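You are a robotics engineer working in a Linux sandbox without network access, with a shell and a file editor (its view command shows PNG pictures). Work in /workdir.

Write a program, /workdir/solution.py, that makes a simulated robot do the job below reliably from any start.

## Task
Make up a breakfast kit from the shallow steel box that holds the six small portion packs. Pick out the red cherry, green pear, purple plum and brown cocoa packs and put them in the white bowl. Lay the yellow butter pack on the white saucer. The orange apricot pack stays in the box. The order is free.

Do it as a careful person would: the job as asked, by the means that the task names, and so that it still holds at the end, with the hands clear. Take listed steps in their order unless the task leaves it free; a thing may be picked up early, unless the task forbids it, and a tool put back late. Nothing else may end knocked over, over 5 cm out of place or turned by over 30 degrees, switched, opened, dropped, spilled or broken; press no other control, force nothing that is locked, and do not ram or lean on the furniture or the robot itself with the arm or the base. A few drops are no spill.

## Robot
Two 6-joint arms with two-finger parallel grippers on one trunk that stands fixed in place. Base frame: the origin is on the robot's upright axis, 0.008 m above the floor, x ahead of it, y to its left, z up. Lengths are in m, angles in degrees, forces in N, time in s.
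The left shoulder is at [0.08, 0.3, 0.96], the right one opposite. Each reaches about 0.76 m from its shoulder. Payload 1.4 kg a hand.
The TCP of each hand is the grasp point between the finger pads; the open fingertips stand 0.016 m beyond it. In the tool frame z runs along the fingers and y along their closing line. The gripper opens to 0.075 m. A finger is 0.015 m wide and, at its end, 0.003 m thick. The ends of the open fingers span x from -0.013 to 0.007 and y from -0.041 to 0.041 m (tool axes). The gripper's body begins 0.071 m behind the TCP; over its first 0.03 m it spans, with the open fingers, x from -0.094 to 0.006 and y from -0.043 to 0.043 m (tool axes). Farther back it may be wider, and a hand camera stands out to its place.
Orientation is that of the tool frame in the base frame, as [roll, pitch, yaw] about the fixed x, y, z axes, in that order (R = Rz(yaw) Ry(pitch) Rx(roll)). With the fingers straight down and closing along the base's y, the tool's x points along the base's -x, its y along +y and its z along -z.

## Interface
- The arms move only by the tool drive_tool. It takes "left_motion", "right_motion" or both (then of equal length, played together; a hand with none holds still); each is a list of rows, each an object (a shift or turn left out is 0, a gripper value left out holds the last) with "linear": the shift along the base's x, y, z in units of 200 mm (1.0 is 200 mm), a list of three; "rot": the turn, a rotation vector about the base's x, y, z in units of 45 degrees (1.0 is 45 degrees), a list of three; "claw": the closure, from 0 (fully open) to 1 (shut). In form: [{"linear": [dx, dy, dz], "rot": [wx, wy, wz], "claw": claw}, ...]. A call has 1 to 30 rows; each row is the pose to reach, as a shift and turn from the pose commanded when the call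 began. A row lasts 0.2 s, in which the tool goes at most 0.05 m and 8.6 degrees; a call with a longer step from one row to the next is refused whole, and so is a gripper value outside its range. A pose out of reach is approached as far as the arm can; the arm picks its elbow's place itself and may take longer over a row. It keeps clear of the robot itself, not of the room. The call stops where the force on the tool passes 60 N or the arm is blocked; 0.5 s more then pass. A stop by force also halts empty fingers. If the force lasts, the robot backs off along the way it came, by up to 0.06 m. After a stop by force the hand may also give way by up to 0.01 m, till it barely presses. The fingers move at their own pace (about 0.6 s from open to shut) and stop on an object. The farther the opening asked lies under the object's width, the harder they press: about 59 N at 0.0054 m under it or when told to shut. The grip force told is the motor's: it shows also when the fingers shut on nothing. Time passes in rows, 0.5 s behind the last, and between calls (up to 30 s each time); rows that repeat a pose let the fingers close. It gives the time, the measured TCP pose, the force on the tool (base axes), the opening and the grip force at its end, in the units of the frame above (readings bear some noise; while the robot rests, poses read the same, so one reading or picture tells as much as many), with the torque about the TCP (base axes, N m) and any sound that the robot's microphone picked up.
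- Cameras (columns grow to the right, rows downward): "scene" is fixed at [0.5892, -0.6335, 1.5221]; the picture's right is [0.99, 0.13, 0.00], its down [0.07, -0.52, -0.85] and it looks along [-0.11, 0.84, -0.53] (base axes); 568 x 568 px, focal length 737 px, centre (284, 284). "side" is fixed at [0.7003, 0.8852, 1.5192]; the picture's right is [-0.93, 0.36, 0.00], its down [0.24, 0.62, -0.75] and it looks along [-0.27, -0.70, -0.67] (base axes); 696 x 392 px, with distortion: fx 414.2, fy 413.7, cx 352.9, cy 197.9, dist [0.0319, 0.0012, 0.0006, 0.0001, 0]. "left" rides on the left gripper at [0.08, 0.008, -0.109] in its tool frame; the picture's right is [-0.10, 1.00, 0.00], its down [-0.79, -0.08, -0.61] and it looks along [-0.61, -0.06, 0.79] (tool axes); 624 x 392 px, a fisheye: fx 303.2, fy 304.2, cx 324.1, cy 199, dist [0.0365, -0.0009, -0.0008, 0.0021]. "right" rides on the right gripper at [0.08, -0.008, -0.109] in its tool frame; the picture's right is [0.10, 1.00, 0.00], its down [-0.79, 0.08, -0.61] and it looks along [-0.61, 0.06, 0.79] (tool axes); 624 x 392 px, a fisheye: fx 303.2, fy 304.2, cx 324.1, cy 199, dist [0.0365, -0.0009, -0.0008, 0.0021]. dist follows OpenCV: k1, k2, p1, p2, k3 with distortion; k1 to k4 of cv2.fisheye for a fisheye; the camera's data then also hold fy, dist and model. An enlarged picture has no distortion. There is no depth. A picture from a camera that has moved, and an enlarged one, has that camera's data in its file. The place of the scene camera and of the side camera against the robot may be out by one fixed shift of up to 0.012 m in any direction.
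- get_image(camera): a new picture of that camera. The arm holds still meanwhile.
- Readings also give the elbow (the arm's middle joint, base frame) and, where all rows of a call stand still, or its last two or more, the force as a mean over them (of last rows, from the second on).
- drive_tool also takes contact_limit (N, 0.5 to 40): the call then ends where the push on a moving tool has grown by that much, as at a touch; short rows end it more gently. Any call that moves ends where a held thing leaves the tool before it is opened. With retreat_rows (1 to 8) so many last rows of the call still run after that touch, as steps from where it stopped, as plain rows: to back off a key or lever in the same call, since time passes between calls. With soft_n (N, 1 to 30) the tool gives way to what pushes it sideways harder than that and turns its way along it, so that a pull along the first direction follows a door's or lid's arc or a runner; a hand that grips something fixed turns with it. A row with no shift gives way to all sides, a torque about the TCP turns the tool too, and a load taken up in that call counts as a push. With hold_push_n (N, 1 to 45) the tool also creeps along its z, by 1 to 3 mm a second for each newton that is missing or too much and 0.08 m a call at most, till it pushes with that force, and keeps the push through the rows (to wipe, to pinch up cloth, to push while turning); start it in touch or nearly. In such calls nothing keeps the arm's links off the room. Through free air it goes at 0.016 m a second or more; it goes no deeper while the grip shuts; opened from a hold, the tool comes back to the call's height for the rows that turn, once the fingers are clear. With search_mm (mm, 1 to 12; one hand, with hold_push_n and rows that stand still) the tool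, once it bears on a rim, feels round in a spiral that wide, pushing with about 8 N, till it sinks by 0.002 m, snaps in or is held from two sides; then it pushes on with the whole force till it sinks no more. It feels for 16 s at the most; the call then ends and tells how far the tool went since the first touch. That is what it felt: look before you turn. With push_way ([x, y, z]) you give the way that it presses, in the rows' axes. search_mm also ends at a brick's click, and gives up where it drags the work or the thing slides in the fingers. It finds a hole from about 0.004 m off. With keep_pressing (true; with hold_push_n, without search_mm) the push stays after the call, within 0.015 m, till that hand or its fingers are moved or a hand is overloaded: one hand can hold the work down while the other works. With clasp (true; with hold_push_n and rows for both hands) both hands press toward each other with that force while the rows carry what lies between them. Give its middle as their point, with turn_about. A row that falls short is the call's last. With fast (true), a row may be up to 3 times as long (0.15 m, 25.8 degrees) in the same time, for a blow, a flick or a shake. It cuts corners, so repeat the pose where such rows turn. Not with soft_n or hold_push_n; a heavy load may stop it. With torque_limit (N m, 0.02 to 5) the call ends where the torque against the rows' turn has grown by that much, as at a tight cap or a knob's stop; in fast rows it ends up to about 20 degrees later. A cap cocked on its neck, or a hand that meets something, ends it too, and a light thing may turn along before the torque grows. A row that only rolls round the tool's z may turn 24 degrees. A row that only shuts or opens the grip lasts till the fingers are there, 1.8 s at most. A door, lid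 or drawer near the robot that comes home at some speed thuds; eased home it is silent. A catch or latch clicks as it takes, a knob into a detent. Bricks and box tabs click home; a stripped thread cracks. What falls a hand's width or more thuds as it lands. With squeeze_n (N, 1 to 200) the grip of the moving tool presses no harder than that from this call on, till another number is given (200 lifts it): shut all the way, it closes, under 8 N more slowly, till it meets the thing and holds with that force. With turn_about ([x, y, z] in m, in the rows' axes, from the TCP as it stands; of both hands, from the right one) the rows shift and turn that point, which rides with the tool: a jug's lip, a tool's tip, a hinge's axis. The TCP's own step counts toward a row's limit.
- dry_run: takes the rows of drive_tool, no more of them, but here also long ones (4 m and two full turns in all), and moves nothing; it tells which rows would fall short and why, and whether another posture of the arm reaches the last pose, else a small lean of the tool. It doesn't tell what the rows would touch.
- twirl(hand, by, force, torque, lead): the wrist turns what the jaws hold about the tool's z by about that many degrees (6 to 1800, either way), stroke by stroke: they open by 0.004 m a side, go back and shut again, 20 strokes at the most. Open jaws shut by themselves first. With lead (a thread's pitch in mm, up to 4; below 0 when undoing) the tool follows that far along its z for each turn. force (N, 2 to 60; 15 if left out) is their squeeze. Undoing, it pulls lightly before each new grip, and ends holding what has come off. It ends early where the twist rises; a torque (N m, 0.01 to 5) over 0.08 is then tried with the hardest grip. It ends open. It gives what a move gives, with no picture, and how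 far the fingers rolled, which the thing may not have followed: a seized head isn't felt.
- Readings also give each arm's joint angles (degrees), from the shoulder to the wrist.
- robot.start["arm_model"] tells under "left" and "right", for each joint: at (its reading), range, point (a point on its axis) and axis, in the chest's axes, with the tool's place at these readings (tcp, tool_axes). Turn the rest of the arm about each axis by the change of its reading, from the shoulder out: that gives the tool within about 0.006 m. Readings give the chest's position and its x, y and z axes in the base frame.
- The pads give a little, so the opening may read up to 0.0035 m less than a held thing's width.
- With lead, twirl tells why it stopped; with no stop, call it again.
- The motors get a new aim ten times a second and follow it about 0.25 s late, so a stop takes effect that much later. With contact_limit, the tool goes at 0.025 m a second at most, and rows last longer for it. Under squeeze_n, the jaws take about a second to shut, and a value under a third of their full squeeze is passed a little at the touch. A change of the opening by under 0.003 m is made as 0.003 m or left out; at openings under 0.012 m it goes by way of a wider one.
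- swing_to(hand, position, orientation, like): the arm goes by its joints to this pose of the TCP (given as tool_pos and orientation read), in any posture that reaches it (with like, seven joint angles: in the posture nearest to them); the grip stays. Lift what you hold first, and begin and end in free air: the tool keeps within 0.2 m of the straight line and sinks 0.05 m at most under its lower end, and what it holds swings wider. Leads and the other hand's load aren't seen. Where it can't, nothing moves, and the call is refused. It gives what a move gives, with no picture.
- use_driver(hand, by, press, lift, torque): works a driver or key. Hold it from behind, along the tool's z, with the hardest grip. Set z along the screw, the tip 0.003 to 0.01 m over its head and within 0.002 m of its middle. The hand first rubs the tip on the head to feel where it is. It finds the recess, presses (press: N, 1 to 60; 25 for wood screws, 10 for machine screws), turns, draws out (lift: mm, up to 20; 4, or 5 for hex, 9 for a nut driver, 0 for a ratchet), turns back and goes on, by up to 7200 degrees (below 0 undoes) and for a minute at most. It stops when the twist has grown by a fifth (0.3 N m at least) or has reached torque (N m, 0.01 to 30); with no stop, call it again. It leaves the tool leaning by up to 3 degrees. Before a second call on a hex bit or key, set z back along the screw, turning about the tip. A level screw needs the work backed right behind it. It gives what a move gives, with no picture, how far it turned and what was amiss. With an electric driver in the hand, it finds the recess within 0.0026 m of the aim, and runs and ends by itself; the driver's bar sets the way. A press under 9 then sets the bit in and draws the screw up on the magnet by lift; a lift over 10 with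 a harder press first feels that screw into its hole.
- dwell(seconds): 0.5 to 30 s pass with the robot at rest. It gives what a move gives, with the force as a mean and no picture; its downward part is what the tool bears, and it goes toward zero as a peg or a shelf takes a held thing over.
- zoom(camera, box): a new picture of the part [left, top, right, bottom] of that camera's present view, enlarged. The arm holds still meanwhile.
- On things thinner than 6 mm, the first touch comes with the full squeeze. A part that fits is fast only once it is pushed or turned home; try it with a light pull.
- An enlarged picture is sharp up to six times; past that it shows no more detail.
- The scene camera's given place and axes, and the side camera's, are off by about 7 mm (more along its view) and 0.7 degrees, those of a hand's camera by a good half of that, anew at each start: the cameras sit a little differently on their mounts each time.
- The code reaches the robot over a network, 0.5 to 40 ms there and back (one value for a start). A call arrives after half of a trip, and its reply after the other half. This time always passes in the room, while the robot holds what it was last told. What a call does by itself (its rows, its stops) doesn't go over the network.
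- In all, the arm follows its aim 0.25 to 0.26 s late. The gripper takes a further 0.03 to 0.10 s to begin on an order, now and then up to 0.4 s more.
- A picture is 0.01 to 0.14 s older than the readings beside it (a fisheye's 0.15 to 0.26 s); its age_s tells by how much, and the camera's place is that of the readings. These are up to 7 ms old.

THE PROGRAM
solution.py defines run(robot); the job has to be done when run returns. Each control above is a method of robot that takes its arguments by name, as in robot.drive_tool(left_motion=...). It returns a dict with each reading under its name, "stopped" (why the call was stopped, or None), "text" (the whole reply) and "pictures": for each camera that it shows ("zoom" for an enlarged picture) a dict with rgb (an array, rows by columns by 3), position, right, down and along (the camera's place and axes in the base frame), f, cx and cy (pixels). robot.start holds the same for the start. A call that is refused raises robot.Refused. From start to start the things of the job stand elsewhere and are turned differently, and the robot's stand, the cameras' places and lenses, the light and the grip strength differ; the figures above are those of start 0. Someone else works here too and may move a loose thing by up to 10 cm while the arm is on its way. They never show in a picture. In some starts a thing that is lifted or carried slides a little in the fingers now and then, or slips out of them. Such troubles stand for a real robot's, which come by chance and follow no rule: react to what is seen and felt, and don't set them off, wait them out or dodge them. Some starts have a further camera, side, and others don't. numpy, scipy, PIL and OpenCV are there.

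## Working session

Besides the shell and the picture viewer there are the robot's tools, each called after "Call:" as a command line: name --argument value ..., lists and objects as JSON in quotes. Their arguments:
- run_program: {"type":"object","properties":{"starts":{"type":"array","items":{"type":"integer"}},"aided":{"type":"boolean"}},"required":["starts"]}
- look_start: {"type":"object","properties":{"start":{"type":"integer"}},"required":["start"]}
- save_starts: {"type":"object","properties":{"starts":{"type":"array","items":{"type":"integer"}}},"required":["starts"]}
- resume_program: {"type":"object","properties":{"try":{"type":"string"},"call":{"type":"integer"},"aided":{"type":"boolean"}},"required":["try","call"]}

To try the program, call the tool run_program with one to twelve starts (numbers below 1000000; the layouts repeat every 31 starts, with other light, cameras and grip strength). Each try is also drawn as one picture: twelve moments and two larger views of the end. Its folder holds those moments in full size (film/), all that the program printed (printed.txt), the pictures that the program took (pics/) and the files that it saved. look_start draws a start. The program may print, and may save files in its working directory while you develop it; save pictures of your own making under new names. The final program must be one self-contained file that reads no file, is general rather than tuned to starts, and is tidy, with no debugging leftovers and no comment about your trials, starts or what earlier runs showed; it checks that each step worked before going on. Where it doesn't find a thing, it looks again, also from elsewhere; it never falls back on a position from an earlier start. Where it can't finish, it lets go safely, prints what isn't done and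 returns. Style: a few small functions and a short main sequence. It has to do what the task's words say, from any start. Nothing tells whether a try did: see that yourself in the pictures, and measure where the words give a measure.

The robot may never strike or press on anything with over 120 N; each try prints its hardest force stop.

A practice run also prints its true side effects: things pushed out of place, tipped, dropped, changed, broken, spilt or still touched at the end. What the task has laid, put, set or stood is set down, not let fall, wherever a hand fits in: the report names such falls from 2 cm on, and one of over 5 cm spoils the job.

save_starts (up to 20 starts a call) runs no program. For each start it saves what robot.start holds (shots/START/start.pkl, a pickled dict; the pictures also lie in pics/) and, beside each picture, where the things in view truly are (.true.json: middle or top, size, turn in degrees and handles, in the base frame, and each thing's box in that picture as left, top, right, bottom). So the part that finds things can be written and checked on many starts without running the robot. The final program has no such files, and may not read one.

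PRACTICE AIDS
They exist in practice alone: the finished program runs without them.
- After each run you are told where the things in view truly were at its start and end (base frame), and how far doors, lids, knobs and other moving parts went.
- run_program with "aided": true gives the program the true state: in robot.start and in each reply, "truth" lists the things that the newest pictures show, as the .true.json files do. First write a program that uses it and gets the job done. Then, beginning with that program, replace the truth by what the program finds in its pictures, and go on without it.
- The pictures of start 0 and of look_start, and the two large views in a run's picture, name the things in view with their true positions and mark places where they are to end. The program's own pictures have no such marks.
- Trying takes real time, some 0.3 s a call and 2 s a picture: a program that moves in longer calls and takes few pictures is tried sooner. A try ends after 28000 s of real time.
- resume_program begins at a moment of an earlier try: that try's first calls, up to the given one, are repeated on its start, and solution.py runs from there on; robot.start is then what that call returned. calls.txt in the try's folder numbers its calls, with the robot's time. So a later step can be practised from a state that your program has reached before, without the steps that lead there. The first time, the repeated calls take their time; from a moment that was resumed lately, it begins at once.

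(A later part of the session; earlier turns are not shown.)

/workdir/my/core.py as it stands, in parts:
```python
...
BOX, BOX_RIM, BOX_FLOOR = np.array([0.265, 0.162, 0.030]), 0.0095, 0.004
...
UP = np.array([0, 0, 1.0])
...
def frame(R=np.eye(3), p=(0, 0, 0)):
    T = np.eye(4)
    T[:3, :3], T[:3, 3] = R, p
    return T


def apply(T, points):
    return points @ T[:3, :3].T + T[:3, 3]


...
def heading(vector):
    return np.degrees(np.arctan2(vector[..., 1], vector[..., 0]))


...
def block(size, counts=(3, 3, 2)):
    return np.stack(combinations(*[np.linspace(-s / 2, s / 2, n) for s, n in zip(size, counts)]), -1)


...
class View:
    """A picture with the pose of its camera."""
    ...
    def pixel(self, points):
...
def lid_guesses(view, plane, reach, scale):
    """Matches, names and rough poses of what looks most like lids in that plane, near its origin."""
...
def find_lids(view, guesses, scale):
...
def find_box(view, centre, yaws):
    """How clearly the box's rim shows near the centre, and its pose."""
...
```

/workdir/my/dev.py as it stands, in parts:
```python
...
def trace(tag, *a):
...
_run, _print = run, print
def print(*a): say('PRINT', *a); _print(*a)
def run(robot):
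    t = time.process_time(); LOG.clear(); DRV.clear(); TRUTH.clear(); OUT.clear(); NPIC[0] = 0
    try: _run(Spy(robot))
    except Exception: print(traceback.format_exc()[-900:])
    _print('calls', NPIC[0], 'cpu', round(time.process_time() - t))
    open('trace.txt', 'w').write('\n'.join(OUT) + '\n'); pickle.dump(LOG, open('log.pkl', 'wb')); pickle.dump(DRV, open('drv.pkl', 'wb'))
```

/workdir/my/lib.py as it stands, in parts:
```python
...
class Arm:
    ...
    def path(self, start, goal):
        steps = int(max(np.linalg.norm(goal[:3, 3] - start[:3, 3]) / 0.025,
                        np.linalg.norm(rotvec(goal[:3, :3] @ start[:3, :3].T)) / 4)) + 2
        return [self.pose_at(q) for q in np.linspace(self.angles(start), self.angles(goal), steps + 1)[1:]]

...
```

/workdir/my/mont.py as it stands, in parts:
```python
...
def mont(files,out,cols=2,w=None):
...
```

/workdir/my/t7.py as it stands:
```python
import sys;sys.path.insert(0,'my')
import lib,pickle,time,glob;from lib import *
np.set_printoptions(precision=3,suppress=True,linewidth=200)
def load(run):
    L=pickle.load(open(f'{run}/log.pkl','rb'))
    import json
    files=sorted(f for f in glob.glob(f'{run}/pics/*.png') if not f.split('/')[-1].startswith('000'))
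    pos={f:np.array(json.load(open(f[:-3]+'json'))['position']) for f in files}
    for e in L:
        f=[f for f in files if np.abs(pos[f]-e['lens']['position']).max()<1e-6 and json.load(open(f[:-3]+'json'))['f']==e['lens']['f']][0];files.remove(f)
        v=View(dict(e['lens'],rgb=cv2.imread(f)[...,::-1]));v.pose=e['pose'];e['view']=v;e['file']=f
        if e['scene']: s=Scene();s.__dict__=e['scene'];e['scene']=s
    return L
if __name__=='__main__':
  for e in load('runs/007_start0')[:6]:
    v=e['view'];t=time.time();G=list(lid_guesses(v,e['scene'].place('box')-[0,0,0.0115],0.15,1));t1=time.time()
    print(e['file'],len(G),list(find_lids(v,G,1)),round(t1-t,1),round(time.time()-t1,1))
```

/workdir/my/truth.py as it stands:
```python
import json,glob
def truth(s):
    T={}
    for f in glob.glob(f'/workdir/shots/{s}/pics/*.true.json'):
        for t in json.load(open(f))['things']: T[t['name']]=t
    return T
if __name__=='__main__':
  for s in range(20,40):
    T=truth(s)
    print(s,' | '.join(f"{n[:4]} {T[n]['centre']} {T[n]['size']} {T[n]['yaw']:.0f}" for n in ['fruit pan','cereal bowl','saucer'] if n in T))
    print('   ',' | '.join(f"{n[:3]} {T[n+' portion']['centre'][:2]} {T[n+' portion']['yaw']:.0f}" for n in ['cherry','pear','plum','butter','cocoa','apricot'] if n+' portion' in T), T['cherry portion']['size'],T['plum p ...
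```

Call:
run_program --starts '[1,19,26,30]' --aided true

```text
start 1: the program ran to its end; ended at 203 s after 154 calls; force stops 0; side effects: none; picture: runs/009_start1/film.png
truly, at the start (base frame, m): cherry portion middle [0.578, 0.24, 0.867], turned 176.0 degrees; cereal bowl middle [0.655, 0.403, 0.885], turned 75.0 degrees; pear portion middle [0.573, 0.16, 0.867], turned 176.0 degrees; plum portion middle [0.568, 0.08, 0.867], turned 176.0 degrees; cocoa portion middle [0.648, 0.156, 0.867], turned 176.0 degrees; butter portion middle [0.654, 0.245, 0.867], turned 176.0 degrees; saucer middle [0.574, -0.086, 0.866], turned 80.0 degrees; probe thermometer middle [0.526, -0.395, 0.867], turned -94.0 degrees; probe thermometer switch middle [0.493, -0.501, 0.865], turned to -0.0 degrees (shut 0.0, open 44.0); fruit pan middle [0.613, 0.158, 0.871], turned -94.0 degrees; ice maker switch middle [0.682, -0.267, 0.936], turned to -0.0 degrees (shut 0.0, open 44.0); salad counter top drawer middle [0.634, -0.405, 0.673], slid to 0.0 (shut 0.0, open 0.46); apricot portion middle [0.642, 0.066, 0.867], turned 176.0 degrees; egg middle [0.601, 0.587, 0.879], turned -179.0 degrees; egg middle [0.661, 0.573, 0.88], turned 176.0 degrees; blending pot middle [0.588, -0.672, 0.911], turned 176.0 degrees
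truly, at the end (base frame, m): cherry portion middle [0.664, 0.376, 0.896], turned -167.0 degrees; cereal bowl middle [0.659, 0.407, 0.885], turned 74.0 degrees; pear portion middle [0.664, 0.42, 0.877], turned -177.0 degrees; plum portion middle [0.661, 0.386, 0.885], turned -174.0 degrees; cocoa portion middle [0.654, 0.428, 0.892], turned -170.0 degrees; butter portion middle [0.655, 0.242, 0.867], turned 177.0 degrees; saucer middle [0.574, -0.086, 0.866], turned 80.0 degrees; probe thermometer middle [0.526, -0.395, 0.867], turned -94.0 degrees; probe thermometer switch middle [0.493, -0.501, 0.865], turned to -0.0 degrees (shut 0.0, open 44.0); ice maker switch middle [0.682, -0.267, 0.936], turned to -0.0 degrees (shut 0.0, open 44.0); fruit pan middle [0.615, 0.153, 0.871], turned -93.0 degrees; salad counter top drawer middle [0.634, -0.405, 0.673], slid to 0.0 (shut 0.0, open 0.46); apricot portion middle [0.644, 0.063, 0.867], turned 177.0 degrees; egg middle [0.601, 0.587, 0.879], turned -179.0 degrees; egg middle [0.661, 0.573, 0.88], turned 176.0 degrees; blending pot middle [0.588, -0.672, 0.911], turned 176.0 degrees
truly, parts that move: probe thermometer switch turns from 0 (shut) to 44 (open) degrees: -0 at the start, -0 to -0 on the way, -0 at the end; ice maker switch turns from 0 (shut) to 44 (open) degrees: -0 at the start, -0 to -0 on the way, -0 at the end; salad counter top drawer slides from 0 (shut) to 460 (open) mm: 0 at the start, 0 to 0 on the way, 0 at the end; plate warmer dial turns from 0 (shut) to 180 (open) degrees: 0 at the start, 0 to 0 on the way, 0 at the end; plate warmer door turns from 0 (shut) to 100 (open) degrees: 0 at the start, 0 to 0 on the way, 0 at the end
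cherry: it doesn't lie where it did
cherry: it doesn't lie where it did
cherry: it doesn't lie where it did
cherry: it doesn't lie where it did
pear: stopped in row 6 (left hand): the held thing left the tool; the commanded pose is now the measured one
butter: the fingers can't get at it
butter: the fingers can't get at it
butter: the fingers can't get at it
butter: the fingers can't get at it
butter: the fingers can't get at it
butter: the fingers can't get at it
butter: the fingers can't get at it
butter: the fingers can't get at it
not done: butter
calls 154 cpu 29

start 19: the program ran to its end; ended at 286 s after 196 calls; force stops 0; side effects: none; picture: runs/009_start19/film.png
truly, at the start (base frame, m): cherry portion middle [0.603, 0.208, 0.875], turned 173.0 degrees; cereal bowl middle [0.627, 0.381, 0.893], turned 176.0 degrees; pear portion middle [0.594, 0.129, 0.875], turned 173.0 degrees; plum portion middle [0.585, 0.049, 0.875], turned 173.0 degrees; cocoa portion middle [0.669, 0.12, 0.875], turned 173.0 degrees; butter portion middle [0.679, 0.209, 0.875], turned 173.0 degrees; saucer middle [0.673, -0.125, 0.874], turned 95.0 degrees; probe thermometer middle [0.517, -0.424, 0.875], turned -97.0 degrees; probe thermometer switch middle [0.479, -0.527, 0.873], turned to -0.0 degrees (shut 0.0, open 44.0); ice maker switch middle [0.679, -0.304, 0.944], turned to -0.0 degrees (shut 0.0, open 44.0); fruit pan middle [0.634, 0.124, 0.879], turned -97.0 degrees; salad counter top drawer middle [0.625, -0.439, 0.681], slid to 0.0 (shut 0.0, open 0.46); egg middle [0.645, 0.553, 0.887], turned 178.0 degrees; apricot portion middle [0.658, 0.03, 0.875], turned 173.0 degrees; egg middle [0.704, 0.536, 0.888], turned 173.0 degrees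; egg middle [0.653, 0.628, 0.887], turned 178.0 degrees
truly, at the end (base frame, m): cherry portion middle [0.625, 0.398, 0.885], turned -170.0 degrees; cereal bowl middle [0.627, 0.38, 0.893], turned 176.0 degrees; pear portion middle [0.629, 0.363, 0.885], turned -169.0 degrees; plum portion middle [0.627, 0.407, 0.9], turned -180.0 degrees; cocoa portion middle [0.628, 0.363, 0.9], turned -158.0 degrees; butter portion middle [0.679, 0.209, 0.875], turned 173.0 degrees; saucer middle [0.673, -0.125, 0.874], turned 95.0 degrees; probe thermometer middle [0.517, -0.424, 0.875], turned -97.0 degrees; probe thermometer switch middle [0.479, -0.527, 0.873], turned to -0.0 degrees (shut 0.0, open 44.0); ice maker switch middle [0.679, -0.304, 0.944], turned to -0.0 degrees (shut 0.0, open 44.0); fruit pan middle [0.634, 0.124, 0.879], turned -97.0 degrees; salad counter top drawer middle [0.625, -0.439, 0.681], slid to 0.0 (shut 0.0, open 0.46); egg middle [0.645, 0.553, 0.887], turned 178.0 degrees; apricot portion middle [0.658, 0.03, 0.875], turned 173.0 degrees; egg middle [0.704, 0.536, 0.888], turned 173.0 degrees; egg middle [0.653, 0.628, 0.887], turned 178.0 degrees
truly, parts that move: probe thermometer switch turns from 0 (shut) to 44 (open) degrees: -0 at the start, -0 to -0 on the way, -0 at the end; ice maker switch turns from 0 (shut) to 44 (open) degrees: -0 at the start, -0 to -0 on the way, -0 at the end; salad counter top drawer slides from 0 (shut) to 460 (open) mm: 0 at the start, 0 to 0 on the way, 0 at the end; plate warmer door turns from 0 (shut) to 100 (open) degrees: 0 at the start, 0 to 0 on the way, 0 at the end; plate warmer dial turns from 0 (shut) to 180 (open) degrees: 0 at the start, 0 to 0 on the way, 0 at the end
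cocoa: it doesn't lie where it did
butter: it doesn't lie where it did
butter: it doesn't lie where it did
butter: it doesn't lie where it did
butter: it doesn't lie where it did
butter: it doesn't lie where it did
butter: it doesn't lie where it did
butter: it doesn't lie where it did
butter: it doesn't lie where it did
not done: butter
calls 196 cpu 41

start 26: the program ran to its end; ended at 473 s after 314 calls; force stops 0; side effects: fruit pan was pushed out of place; picture: runs/009_start26/film.png
truly, at the start (base frame, m): cherry portion middle [0.636, 0.389, 0.877], turned 174.0 degrees; cereal bowl middle [0.782, 0.544, 0.894], turned 178.0 degrees; pear portion middle [0.628, 0.309, 0.877], turned 174.0 degrees; plum portion middle [0.619, 0.23, 0.877], turned 174.0 degrees; cocoa portion middle [0.702, 0.302, 0.877], turned 174.0 degrees; butter portion middle [0.712, 0.391, 0.877], turned 174.0 degrees; saucer middle [0.672, 0.08, 0.875], turned -4.0 degrees; probe thermometer middle [0.558, -0.244, 0.876], turned -96.0 degrees; blending pot middle [0.61, -0.523, 0.92], turned 174.0 degrees; salad counter top drawer middle [0.666, -0.258, 0.683], slid to 0.0 (shut 0.0, open 0.46); ice maker switch middle [0.719, -0.122, 0.945], turned to -0.0 degrees (shut 0.0, open 44.0)
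truly, at the end (base frame, m): cherry portion middle [0.648, 0.346, 0.877], turned -168.0 degrees; cereal bowl middle [0.782, 0.544, 0.894], turned 178.0 degrees; pear portion middle [0.659, 0.272, 0.877], turned -172.0 degrees; plum portion middle [0.672, 0.19, 0.877], turned -170.0 degrees; cocoa portion middle [0.734, 0.281, 0.877], turned -171.0 degrees; butter portion middle [0.722, 0.365, 0.877], turned 153.0 degrees; saucer middle [0.675, 0.066, 0.875], turned -3.0 degrees; probe thermometer middle [0.558, -0.244, 0.876], turned -96.0 degrees; blending pot middle [0.61, -0.523, 0.92], turned 174.0 degrees; salad counter top drawer middle [0.666, -0.258, 0.683], slid to 0.0 (shut 0.0, open 0.46); ice maker switch middle [0.719, -0.122, 0.945], turned to -0.0 degrees (shut 0.0, open 44.0)
truly, parts that move: salad counter top drawer slides from 0 (shut) to 460 (open) mm: 0 at the start, 0 to 0 on the way, 0 at the end; ice maker switch turns from 0 (shut) to 44 (open) degrees: -0 at the start, -0 to -0 on the way, -0 at the end; plate warmer dial turns from 0 (shut) to 180 (open) degrees: 0 at the start, 0 to 0 on the way, 0 at the end; plate warmer door turns from 0 (shut) to 100 (open) degrees: 0 at the start, 0 to 0 on the way, 0 at the end
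cherry: it doesn't lie where it did
cherry: it doesn't lie where it did
cherry: it doesn't lie where it did
cherry: it doesn't lie where it did
pear: it doesn't lie where it did
pear: it doesn't lie where it did
pear: it doesn't lie where it did
pear: it doesn't lie where it did
plum: it doesn't lie where it did
plum: it doesn't lie where it did
plum: it doesn't lie where it did
plum: it doesn't lie where it did
cocoa: it doesn't lie where it did
cocoa: it doesn't lie where it did
solution.py:268: RuntimeWarning: invalid value encountered in scalar divide
  fits.append((cover, cover / mask.sum(), frame(R, middle + np.array([i - 15, 15 - j, 0]) * step)))
cocoa: it doesn't lie where it did
cocoa: it doesn't lie where it did
butter: it doesn't lie where it did
butter: it doesn't lie where it did
butter: it doesn't lie where it did
butter: it doesn't lie where it did
cherry: it doesn't lie where it did
cherry: it doesn't lie where it did
cherry: it doesn't lie where it did
cherry: it doesn't lie where it did
pear: it doesn't lie where it did
pear: it doesn't lie where it did
pear: it doesn't lie where it did
pear: it doesn't lie where it did
plum: it doesn't lie where it did
plum: it doesn't lie where it did
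plum: it doesn't lie where it did
plum: it doesn't lie where it did
cocoa: it doesn't lie where it did
cocoa: it doesn't lie where it did
cocoa: it doesn't lie where it did
cocoa: it doesn't lie where it did
butter: it doesn't lie where it did
butter: the fingers didn't close on it
butter: the fingers didn't close on it
butter: it doesn't lie where it did
not done: cherry pear plum cocoa butter
calls 314 cpu 85

start 30: the program ran to its end; ended at 432 s after 239 calls; force stops 0; side effects: none; picture: runs/009_start30/film.png
truly, at the start (base frame, m): cherry portion middle [0.617, -0.161, 0.863], turned 142.0 degrees; cereal bowl middle [0.707, -0.024, 0.881], turned -44.0 degrees; pear portion middle [0.568, -0.224, 0.863], turned 142.0 degrees; plum portion middle [0.518, -0.286, 0.863], turned 142.0 degrees; cocoa portion middle [0.627, -0.27, 0.863], turned 142.0 degrees; butter portion middle [0.682, -0.199, 0.863], turned 142.0 degrees; saucer middle [0.473, -0.449, 0.862], turned 120.0 degrees; apricot portion middle [0.571, -0.341, 0.863], turned 142.0 degrees; fruit pan middle [0.599, -0.248, 0.867], turned -128.0 degrees; ice maker switch middle [0.415, -0.637, 0.932], turned to -0.0 degrees (shut 0.0, open 44.0); plate warmer door middle [0.5, -0.167, 0.49], turned to 0.0 degrees (shut 0.0, open 100.0)
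truly, at the end (base frame, m): cherry portion middle [0.617, -0.161, 0.863], turned 142.0 degrees; cereal bowl middle [0.707, -0.024, 0.881], turned -44.0 degrees; pear portion middle [0.568, -0.224, 0.863], turned 142.0 degrees; plum portion middle [0.518, -0.286, 0.863], turned 142.0 degrees; cocoa portion middle [0.627, -0.27, 0.863], turned 142.0 degrees; butter portion middle [0.482, -0.455, 0.868], turned 146.0 degrees; saucer middle [0.473, -0.449, 0.862], turned 120.0 degrees; apricot portion middle [0.571, -0.341, 0.863], turned 142.0 degrees; fruit pan middle [0.599, -0.248, 0.867], turned -128.0 degrees; ice maker switch middle [0.415, -0.637, 0.932], turned to -0.0 degrees (shut 0.0, open 44.0)
truly, parts that move: ice maker switch turns from 0 (shut) to 44 (open) degrees: -0 at the start, -0 to -0 on the way, -0 at the end; plate warmer door turns from 0 (shut) to 100 (open) degrees: 0 at the start, 0 to 0 on the way, 0 at the end; plate warmer dial turns from 0 (shut) to 180 (open) degrees: 0 at the start, 0 to 0 on the way, 0 at the end; ice maker lid turns from 0 (shut) to 100 (open) degrees: -0 at the start, -0 to -0 on the way, -0 at the end; salad counter top drawer slides from 0 (shut) to 460 (open) mm: 0 at the start, 0 to 0 on the way, 0 at the end
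cherry: it doesn't lie where it did
cherry: it doesn't lie where it did
cherry: it doesn't lie where it did
cherry: it doesn't lie where it did
pear: it doesn't lie where it did
pear: it doesn't lie where it did
pear: it doesn't lie where it did
pear: it doesn't lie where it did
plum: it doesn't lie where it did
plum: it doesn't lie where it did
plum: it doesn't lie where it did
plum: it doesn't lie where it did
solution.py:268: RuntimeWarning: invalid value encountered in scalar divide
  fits.append((cover, cover / mask.sum(), frame(R, middle + np.array([i - 15, 15 - j, 0]) * step)))
cocoa: it doesn't lie where it did
cocoa: it doesn't lie where it did
cocoa: it doesn't lie where it did
cocoa: it doesn't lie where it did
cherry: it doesn't lie where it did
cherry: it doesn't lie where it did
cherry: it doesn't lie where it did
cherry: it doesn't lie where it did
pear: it doesn't lie where it did
pear: it doesn't lie where it did
pear: it doesn't lie where it did
pear: it doesn't lie where it did
plum: it doesn't lie where it did
plum: it doesn't lie where it did
plum: it doesn't lie where it did
plum: it doesn't lie where it did
cocoa: it doesn't lie where it did
cocoa: it doesn't lie where it did
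cocoa: it doesn't lie where it did
cocoa: it doesn't lie where it did
not done: cherry pear plum cocoa
calls 239 cpu 69
```

```bash
cd /workdir && sed -i "s/^def print(\*a): say('PRINT', \*a); _print(\*a)/def print(*a): say('PRINT', *a); SAID.append(' '.join(map(str, a)))\nSAID = []/; s/    _print('calls', NPIC\[0\], 'cpu', round(time.process_time() - t))/    _print('; '.join(dict.fromkeys(x[:60] for x in SAID[:-1]))[:400], len(SAID), SAID[-1:]); SAID.clear()/" my/dev.py; my/tr.sh 009_start1/../009_start1 2>/dev/null | head -0; cat > my/tr.sh <<'E'
#!/bin/bash
grep -v '  lid \|  rim ' /workdir/runs/$1/trace.txt | sed 's/ portion//; s/  */ /g' | cut -c1-${4:-170} | sed -n "${2:-1},${3:-1000}p"
E
my/tr.sh 009_start1 2 24; echo; my/tr.sh 009_start26 2 16;  python3 - <<'E'
import sys;sys.path.insert(0,'my')
from t7 import *;from mont import mont
A=load('runs/009_start1');B=load('runs/009_start26');C=load('runs/009_start30');D=load('runs/009_start19')
mont([A[1]['file'],A[2]['file'],B[1]['file'],B[2]['file'],C[1]['file'],C[2]['file'],D[-2]['file'],D[-3]['file']],'my/a.png',4,380)
E
```

```text
survey scale 1.04 bowl=0.0725 saucer=0.0674 box [ 5 33 -27] apr [ 12 34 -26] pea [ 9 40 -26] coc [ 12 38 -26] plu [ 8 36 -26] but [ 12 44 -26] che [ 9 44 -26] bow [ 12 52
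#5 to [0.399 0.299 0.951] tilt 0.583 err [-0.5 -0.2 1.6] Fz -1.8 gap 0.0749 
#6 to [0.538 0.207 0.988] tilt 22.5 err [ 4. -2.2 -2.3] Fz -3.2 gap 0.0749 
 mount 0.789 [ 1.947 1.699 -0.271]
 follow ['cherry', 'pear', 'butter'] 0.709 [ 2.272 -45.936 23.808]
 #7 packs skew [2.4 3.3 0. ] che [ 9 -3 -2] pea [10 -7 -3] but [14 -1 -3] box [ 7 -13 -3]
#8 to [0.549 0.242 0.962] tilt 17.5 err [-3.6 2.1 -4.2] Fz -1.7 gap 0.0749 
 mount 0.924 [ 1.599 1.663 -0.228]
 follow ['butter', 'cherry', 'pear'] 0.406 [1.99 2.31 0.054]
 #9 packs skew [ 1.9 3.6 -0. ] but [15 1 -4] che [11 -1 -2] pea [12 -4 -2] box [ 9 -10 -3]
 grasp cherry 1.52 hit=0 side=2 sw=0 lean=0 tilt=32.5 back=0 bias=0 room=5 span=0.419
#10 to [0.579 0.24 0.954] tilt 32.5 err [-0.3 0.5 3.6] Fz 1.8 gap 0.0479 
#11 to [0.579 0.24 0.909] tilt 32.5 err [-0.5 -0.3 -1.2] Fz 1.7 gap 0.0448 
 follow ['cocoa'] -0.821 [-1.895 -2.695 7.416]
 #12 packs skew [ 2.3 3.8 -0. ] coc [14 -8 5] box [ 7 -13 5]
 body cherry -0.345 [0.561 0.247 0.881] [90. 0. 0.]
PRINT cherry: it doesn't lie where it did
#13 to [0.579 0.239 0.962] tilt 32.4 err [0.9 0.1 2.4] Fz -2.1 gap 0.0448 
#14 to [0.55 0.241 0.969] tilt 17.5 err [-0.7 0.6 -0.5] Fz -3.1 gap 0.0749 
 follow ['cherry', 'pear'] 0.741 [ 2.054 3.234 -6.839]
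 #15 packs skew [ 2.1 3.2 -0. ] che [11 0 -2] pea [12 -3 -1] box [ 9 -10 -2]
 grasp cherry 1.52 hit=0 side=2 sw=0 lean=0 tilt=32.5 back=0 bias=0 room=5 span=0.421
#16 to [0.58 0.24 0.955] tilt 32.5 err [-0.3 0.5 -2.1] Fz -2.1 gap 0.0509 

survey scale 0.963 bowl=0.0691 saucer=0.0665 box [0.669 0.301 0.91 ] coc [ 3 -6 14] apr [0.698 0.205 0.891] pea [ 3 -6 14] but [ 1 -5 14] plu [ 5 -8 14] che [ 2 -6 14] bo
#5 to [0.207 0.621 1.001] tilt 0.583 err [ 0.4 -2.2 0.9] Fz -1.9 gap 0.0751 
#6 to [0.566 0.301 1.022] tilt 32.5 err [-1. 0. -1.4] Fz -3.4 gap 0.0751 
 mount 0.988 [ 2.94 0.791 -0.202]
 follow ['apricot', 'plum', 'pear', 'cocoa'] -0.33 [ 0.109 7.323 -13.84 ]
 #7 packs skew [1.9 0. 0. ] apr [3 1 0] plu [4 0 0] pea [3 1 0] coc [4 0 0] box [1 3 1]
#8 to [0.577 0.381 0.972] tilt 27.5 err [ 0.1 2.6 -0.6] Fz -1.5 gap 0.0751 
 follow ['cocoa', 'pear', 'cherry', 'butter'] 0.0159 [ 0.704 2.375 -0.948]
 #9 packs skew [ 2. 0.6 -0. ] coc [ 4 3 -1] pea [ 3 4 -1] che [ 3 4 -1] but [ 5 4 -2] box [2 5 0]
 grasp cherry 2.85 hit=0 side=2 sw=0 lean=0 tilt=47.5 back=0 bias=0 room=7 span=0.427
#10 to [0.626 0.394 0.964] tilt 47.5 err [-0.3 -1.2 -1.5] Fz 1.6 gap 0.0452 
#11 to [0.626 0.394 0.919] tilt 47.5 err [-0. 0.3 -0.7] Fz 2.1 gap 0.0452 
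 #12 packs skew [ 2. 0.6 -0. ] box [2 5 0]
PRINT cherry: it doesn't lie where it did
#13 to [0.626 0.394 0.964] tilt 47.3 err [1.6 0.4 2.9] Fz -3.6 gap 0.0452 
```

View /workdir/my/a.png

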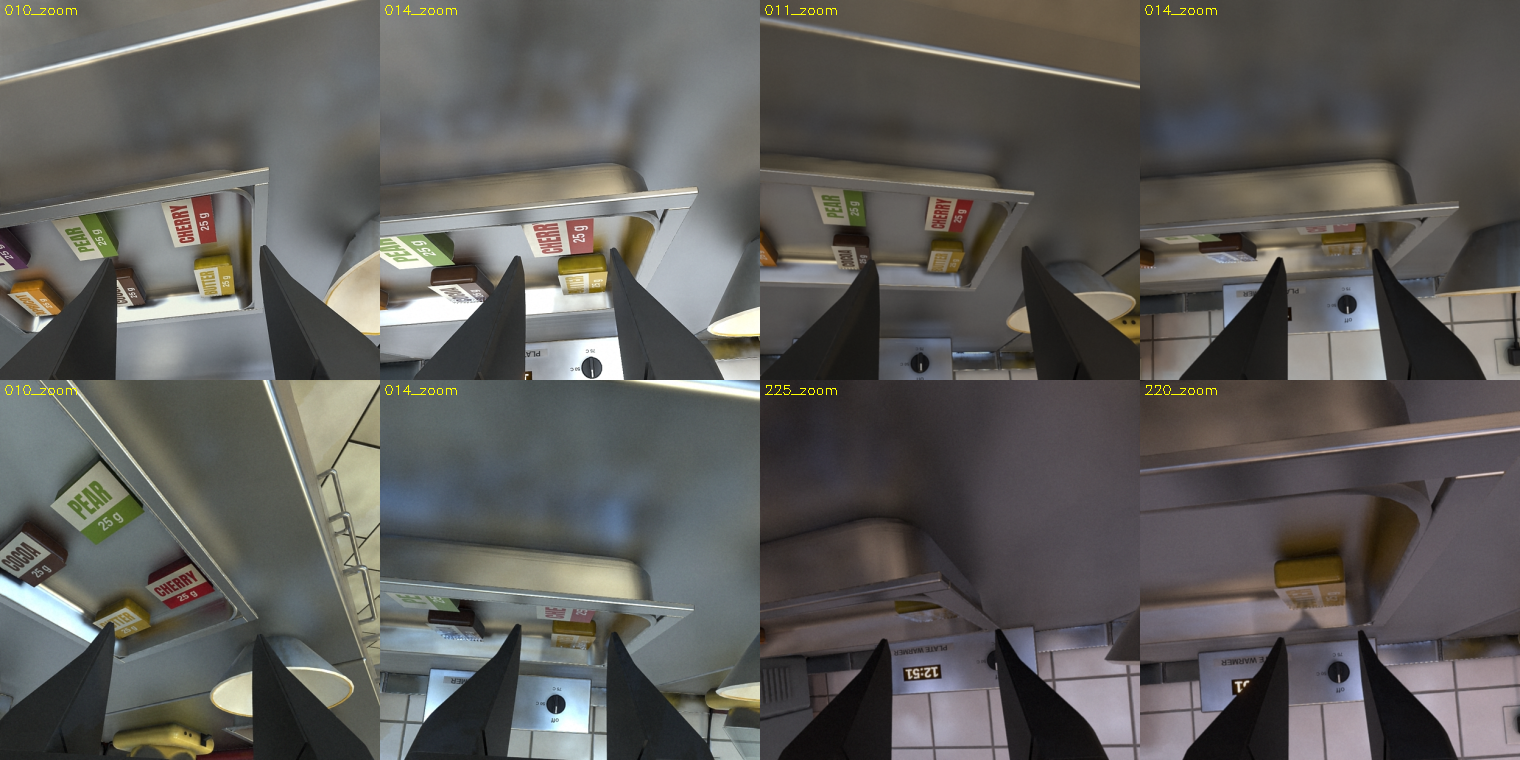

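```bash
cd /workdir && grep -h ' box 0\|survey' runs/009*/trace.txt | cut -c1-250; cat > my/t11.py <<'E'
import sys;sys.path.insert(0,'my')
from t7 import *;from mont import mont;import json
from truth import truth
def pic(f):
    d=json.load(open(f[:-3]+'json'));d['rgb']=cv2.imread(f)[...,::-1];return View(d)
if __name__=='__main__':
  ims=[]
  for s in (1,19,26,30):
    v=pic(f'runs/009_start{s}/pics/002_zoom.png');T=truth(s);c=np.add(T['cocoa portion']['centre'],[-0.03,0,0.007])
    lids=find_lids(v,lid_guesses(v,frame(p=c),0.17,1),1);mid=np.median([l[:3,3] for l in lids.values()],0)
    m,box=find_box(v,mid+UP*0.0115,np.arange(0,180,1.5));yaws=heading(box[:3,0])+np.arange(-1.5,1.6,0.5)
    F=[find_box(v,v.eye+(box[:3,3]-v.eye)*k,yaws) for k in np.arange(0.94,1.065,0.0075)]
    print(s,T['cocoa portion']['size'],np.round([f[0] for f in F],2));b=max(F,key=lambda f:f[0])[1]
    im=np.ascontiguousarray(v.lens['rgb'])
    for i in (0,BOX_RIM): cv2.polylines(im,[np.rint(v.pixel(apply(b,block([BOX[0]-2*i,BOX[1]-2*i,0],(2,2,1))[[0,1,3,2]]))).astype('i4')],True,(255,0,0),1)
    ims.append(im)
  mont(ims,'my/a.png',2)
E
python3 my/t11.py
```

```text
   box 0.691 [0.618 0.191 0.859] ['apricot', 'pear', 'cocoa', 'plum', 'butter', 'cherry']
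survey scale 1.04 bowl=0.0725 saucer=0.0674 box [  5  33 -27] apr [ 12  34 -26] pea [  9  40 -26] coc [ 12  38 -26] plu [  8  36 -26] but [ 12  44 -26] che [  9  44 -26] bow [ 12  52 -28] sau [  7  25 -27]
   box 0.809 [0.63  0.126 0.894] ['pear', 'apricot', 'plum', 'cocoa', 'butter', 'cherry']
survey scale 1 bowl=0.0702 saucer=0.0677 box [-4  2  0] pea [-5  2  0] apr [-6  1  0] plu [-7  2  0] coc [-6  1  0] but [-4  2  0] che [-4  2  0] bow [-2  3 -1] sau [-9  2 -1]
   box 0.841 [0.669 0.301 0.91 ] ['cocoa', 'apricot', 'pear', 'butter', 'plum', 'cherry']
survey scale 0.963 bowl=0.0691 saucer=0.0665 box [0.669 0.301 0.91 ] coc [ 3 -6 14] apr [0.698 0.205 0.891] pea [ 3 -6 14] but [ 1 -5 14] plu [ 5 -8 14] che [ 2 -6 14] bow [-3 -2 13] sau [ 2 -4 14]
   box 0.883 [ 0.605 -0.255  0.868] ['apricot', 'cocoa', 'butter', 'pear', 'cherry', 'plum']
survey scale 0.985 bowl=0.0701 saucer=0.0673 box [  6  -7 -14] apr [  5  -5 -14] coc [  5  -5 -14] but [  6  -5 -14] pea [  5  -4 -14] che [  6  -4 -14] plu [  5  -5 -14] bow [  6  -4 -15] sau [  3  -3 -15]
1 [0.044, 0.033, 0.015] [0.53 0.56 0.58 0.57 0.58 0.59 0.63 0.65 0.65 0.63 0.61 0.63 0.63 0.69 0.67 0.67 0.68]
19 [0.044, 0.034, 0.015] [0.68 0.71 0.7  0.67 0.7  0.69 0.73 0.76 0.81 0.8  0.77 0.75 0.75 0.78 0.77 0.77 0.75]
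26 [0.043, 0.032, 0.015] [0.63 0.74 0.8  0.84 0.75 0.76 0.76 0.67 0.63 0.61 0.6  0.62 0.63 0.66 0.66 0.65 0.63]
30 [0.043, 0.033, 0.014] [0.67 0.7  0.71 0.76 0.74 0.85 0.88 0.84 0.8  0.72 0.8  0.83 0.8  0.85 0.84 0.79 0.84]
```

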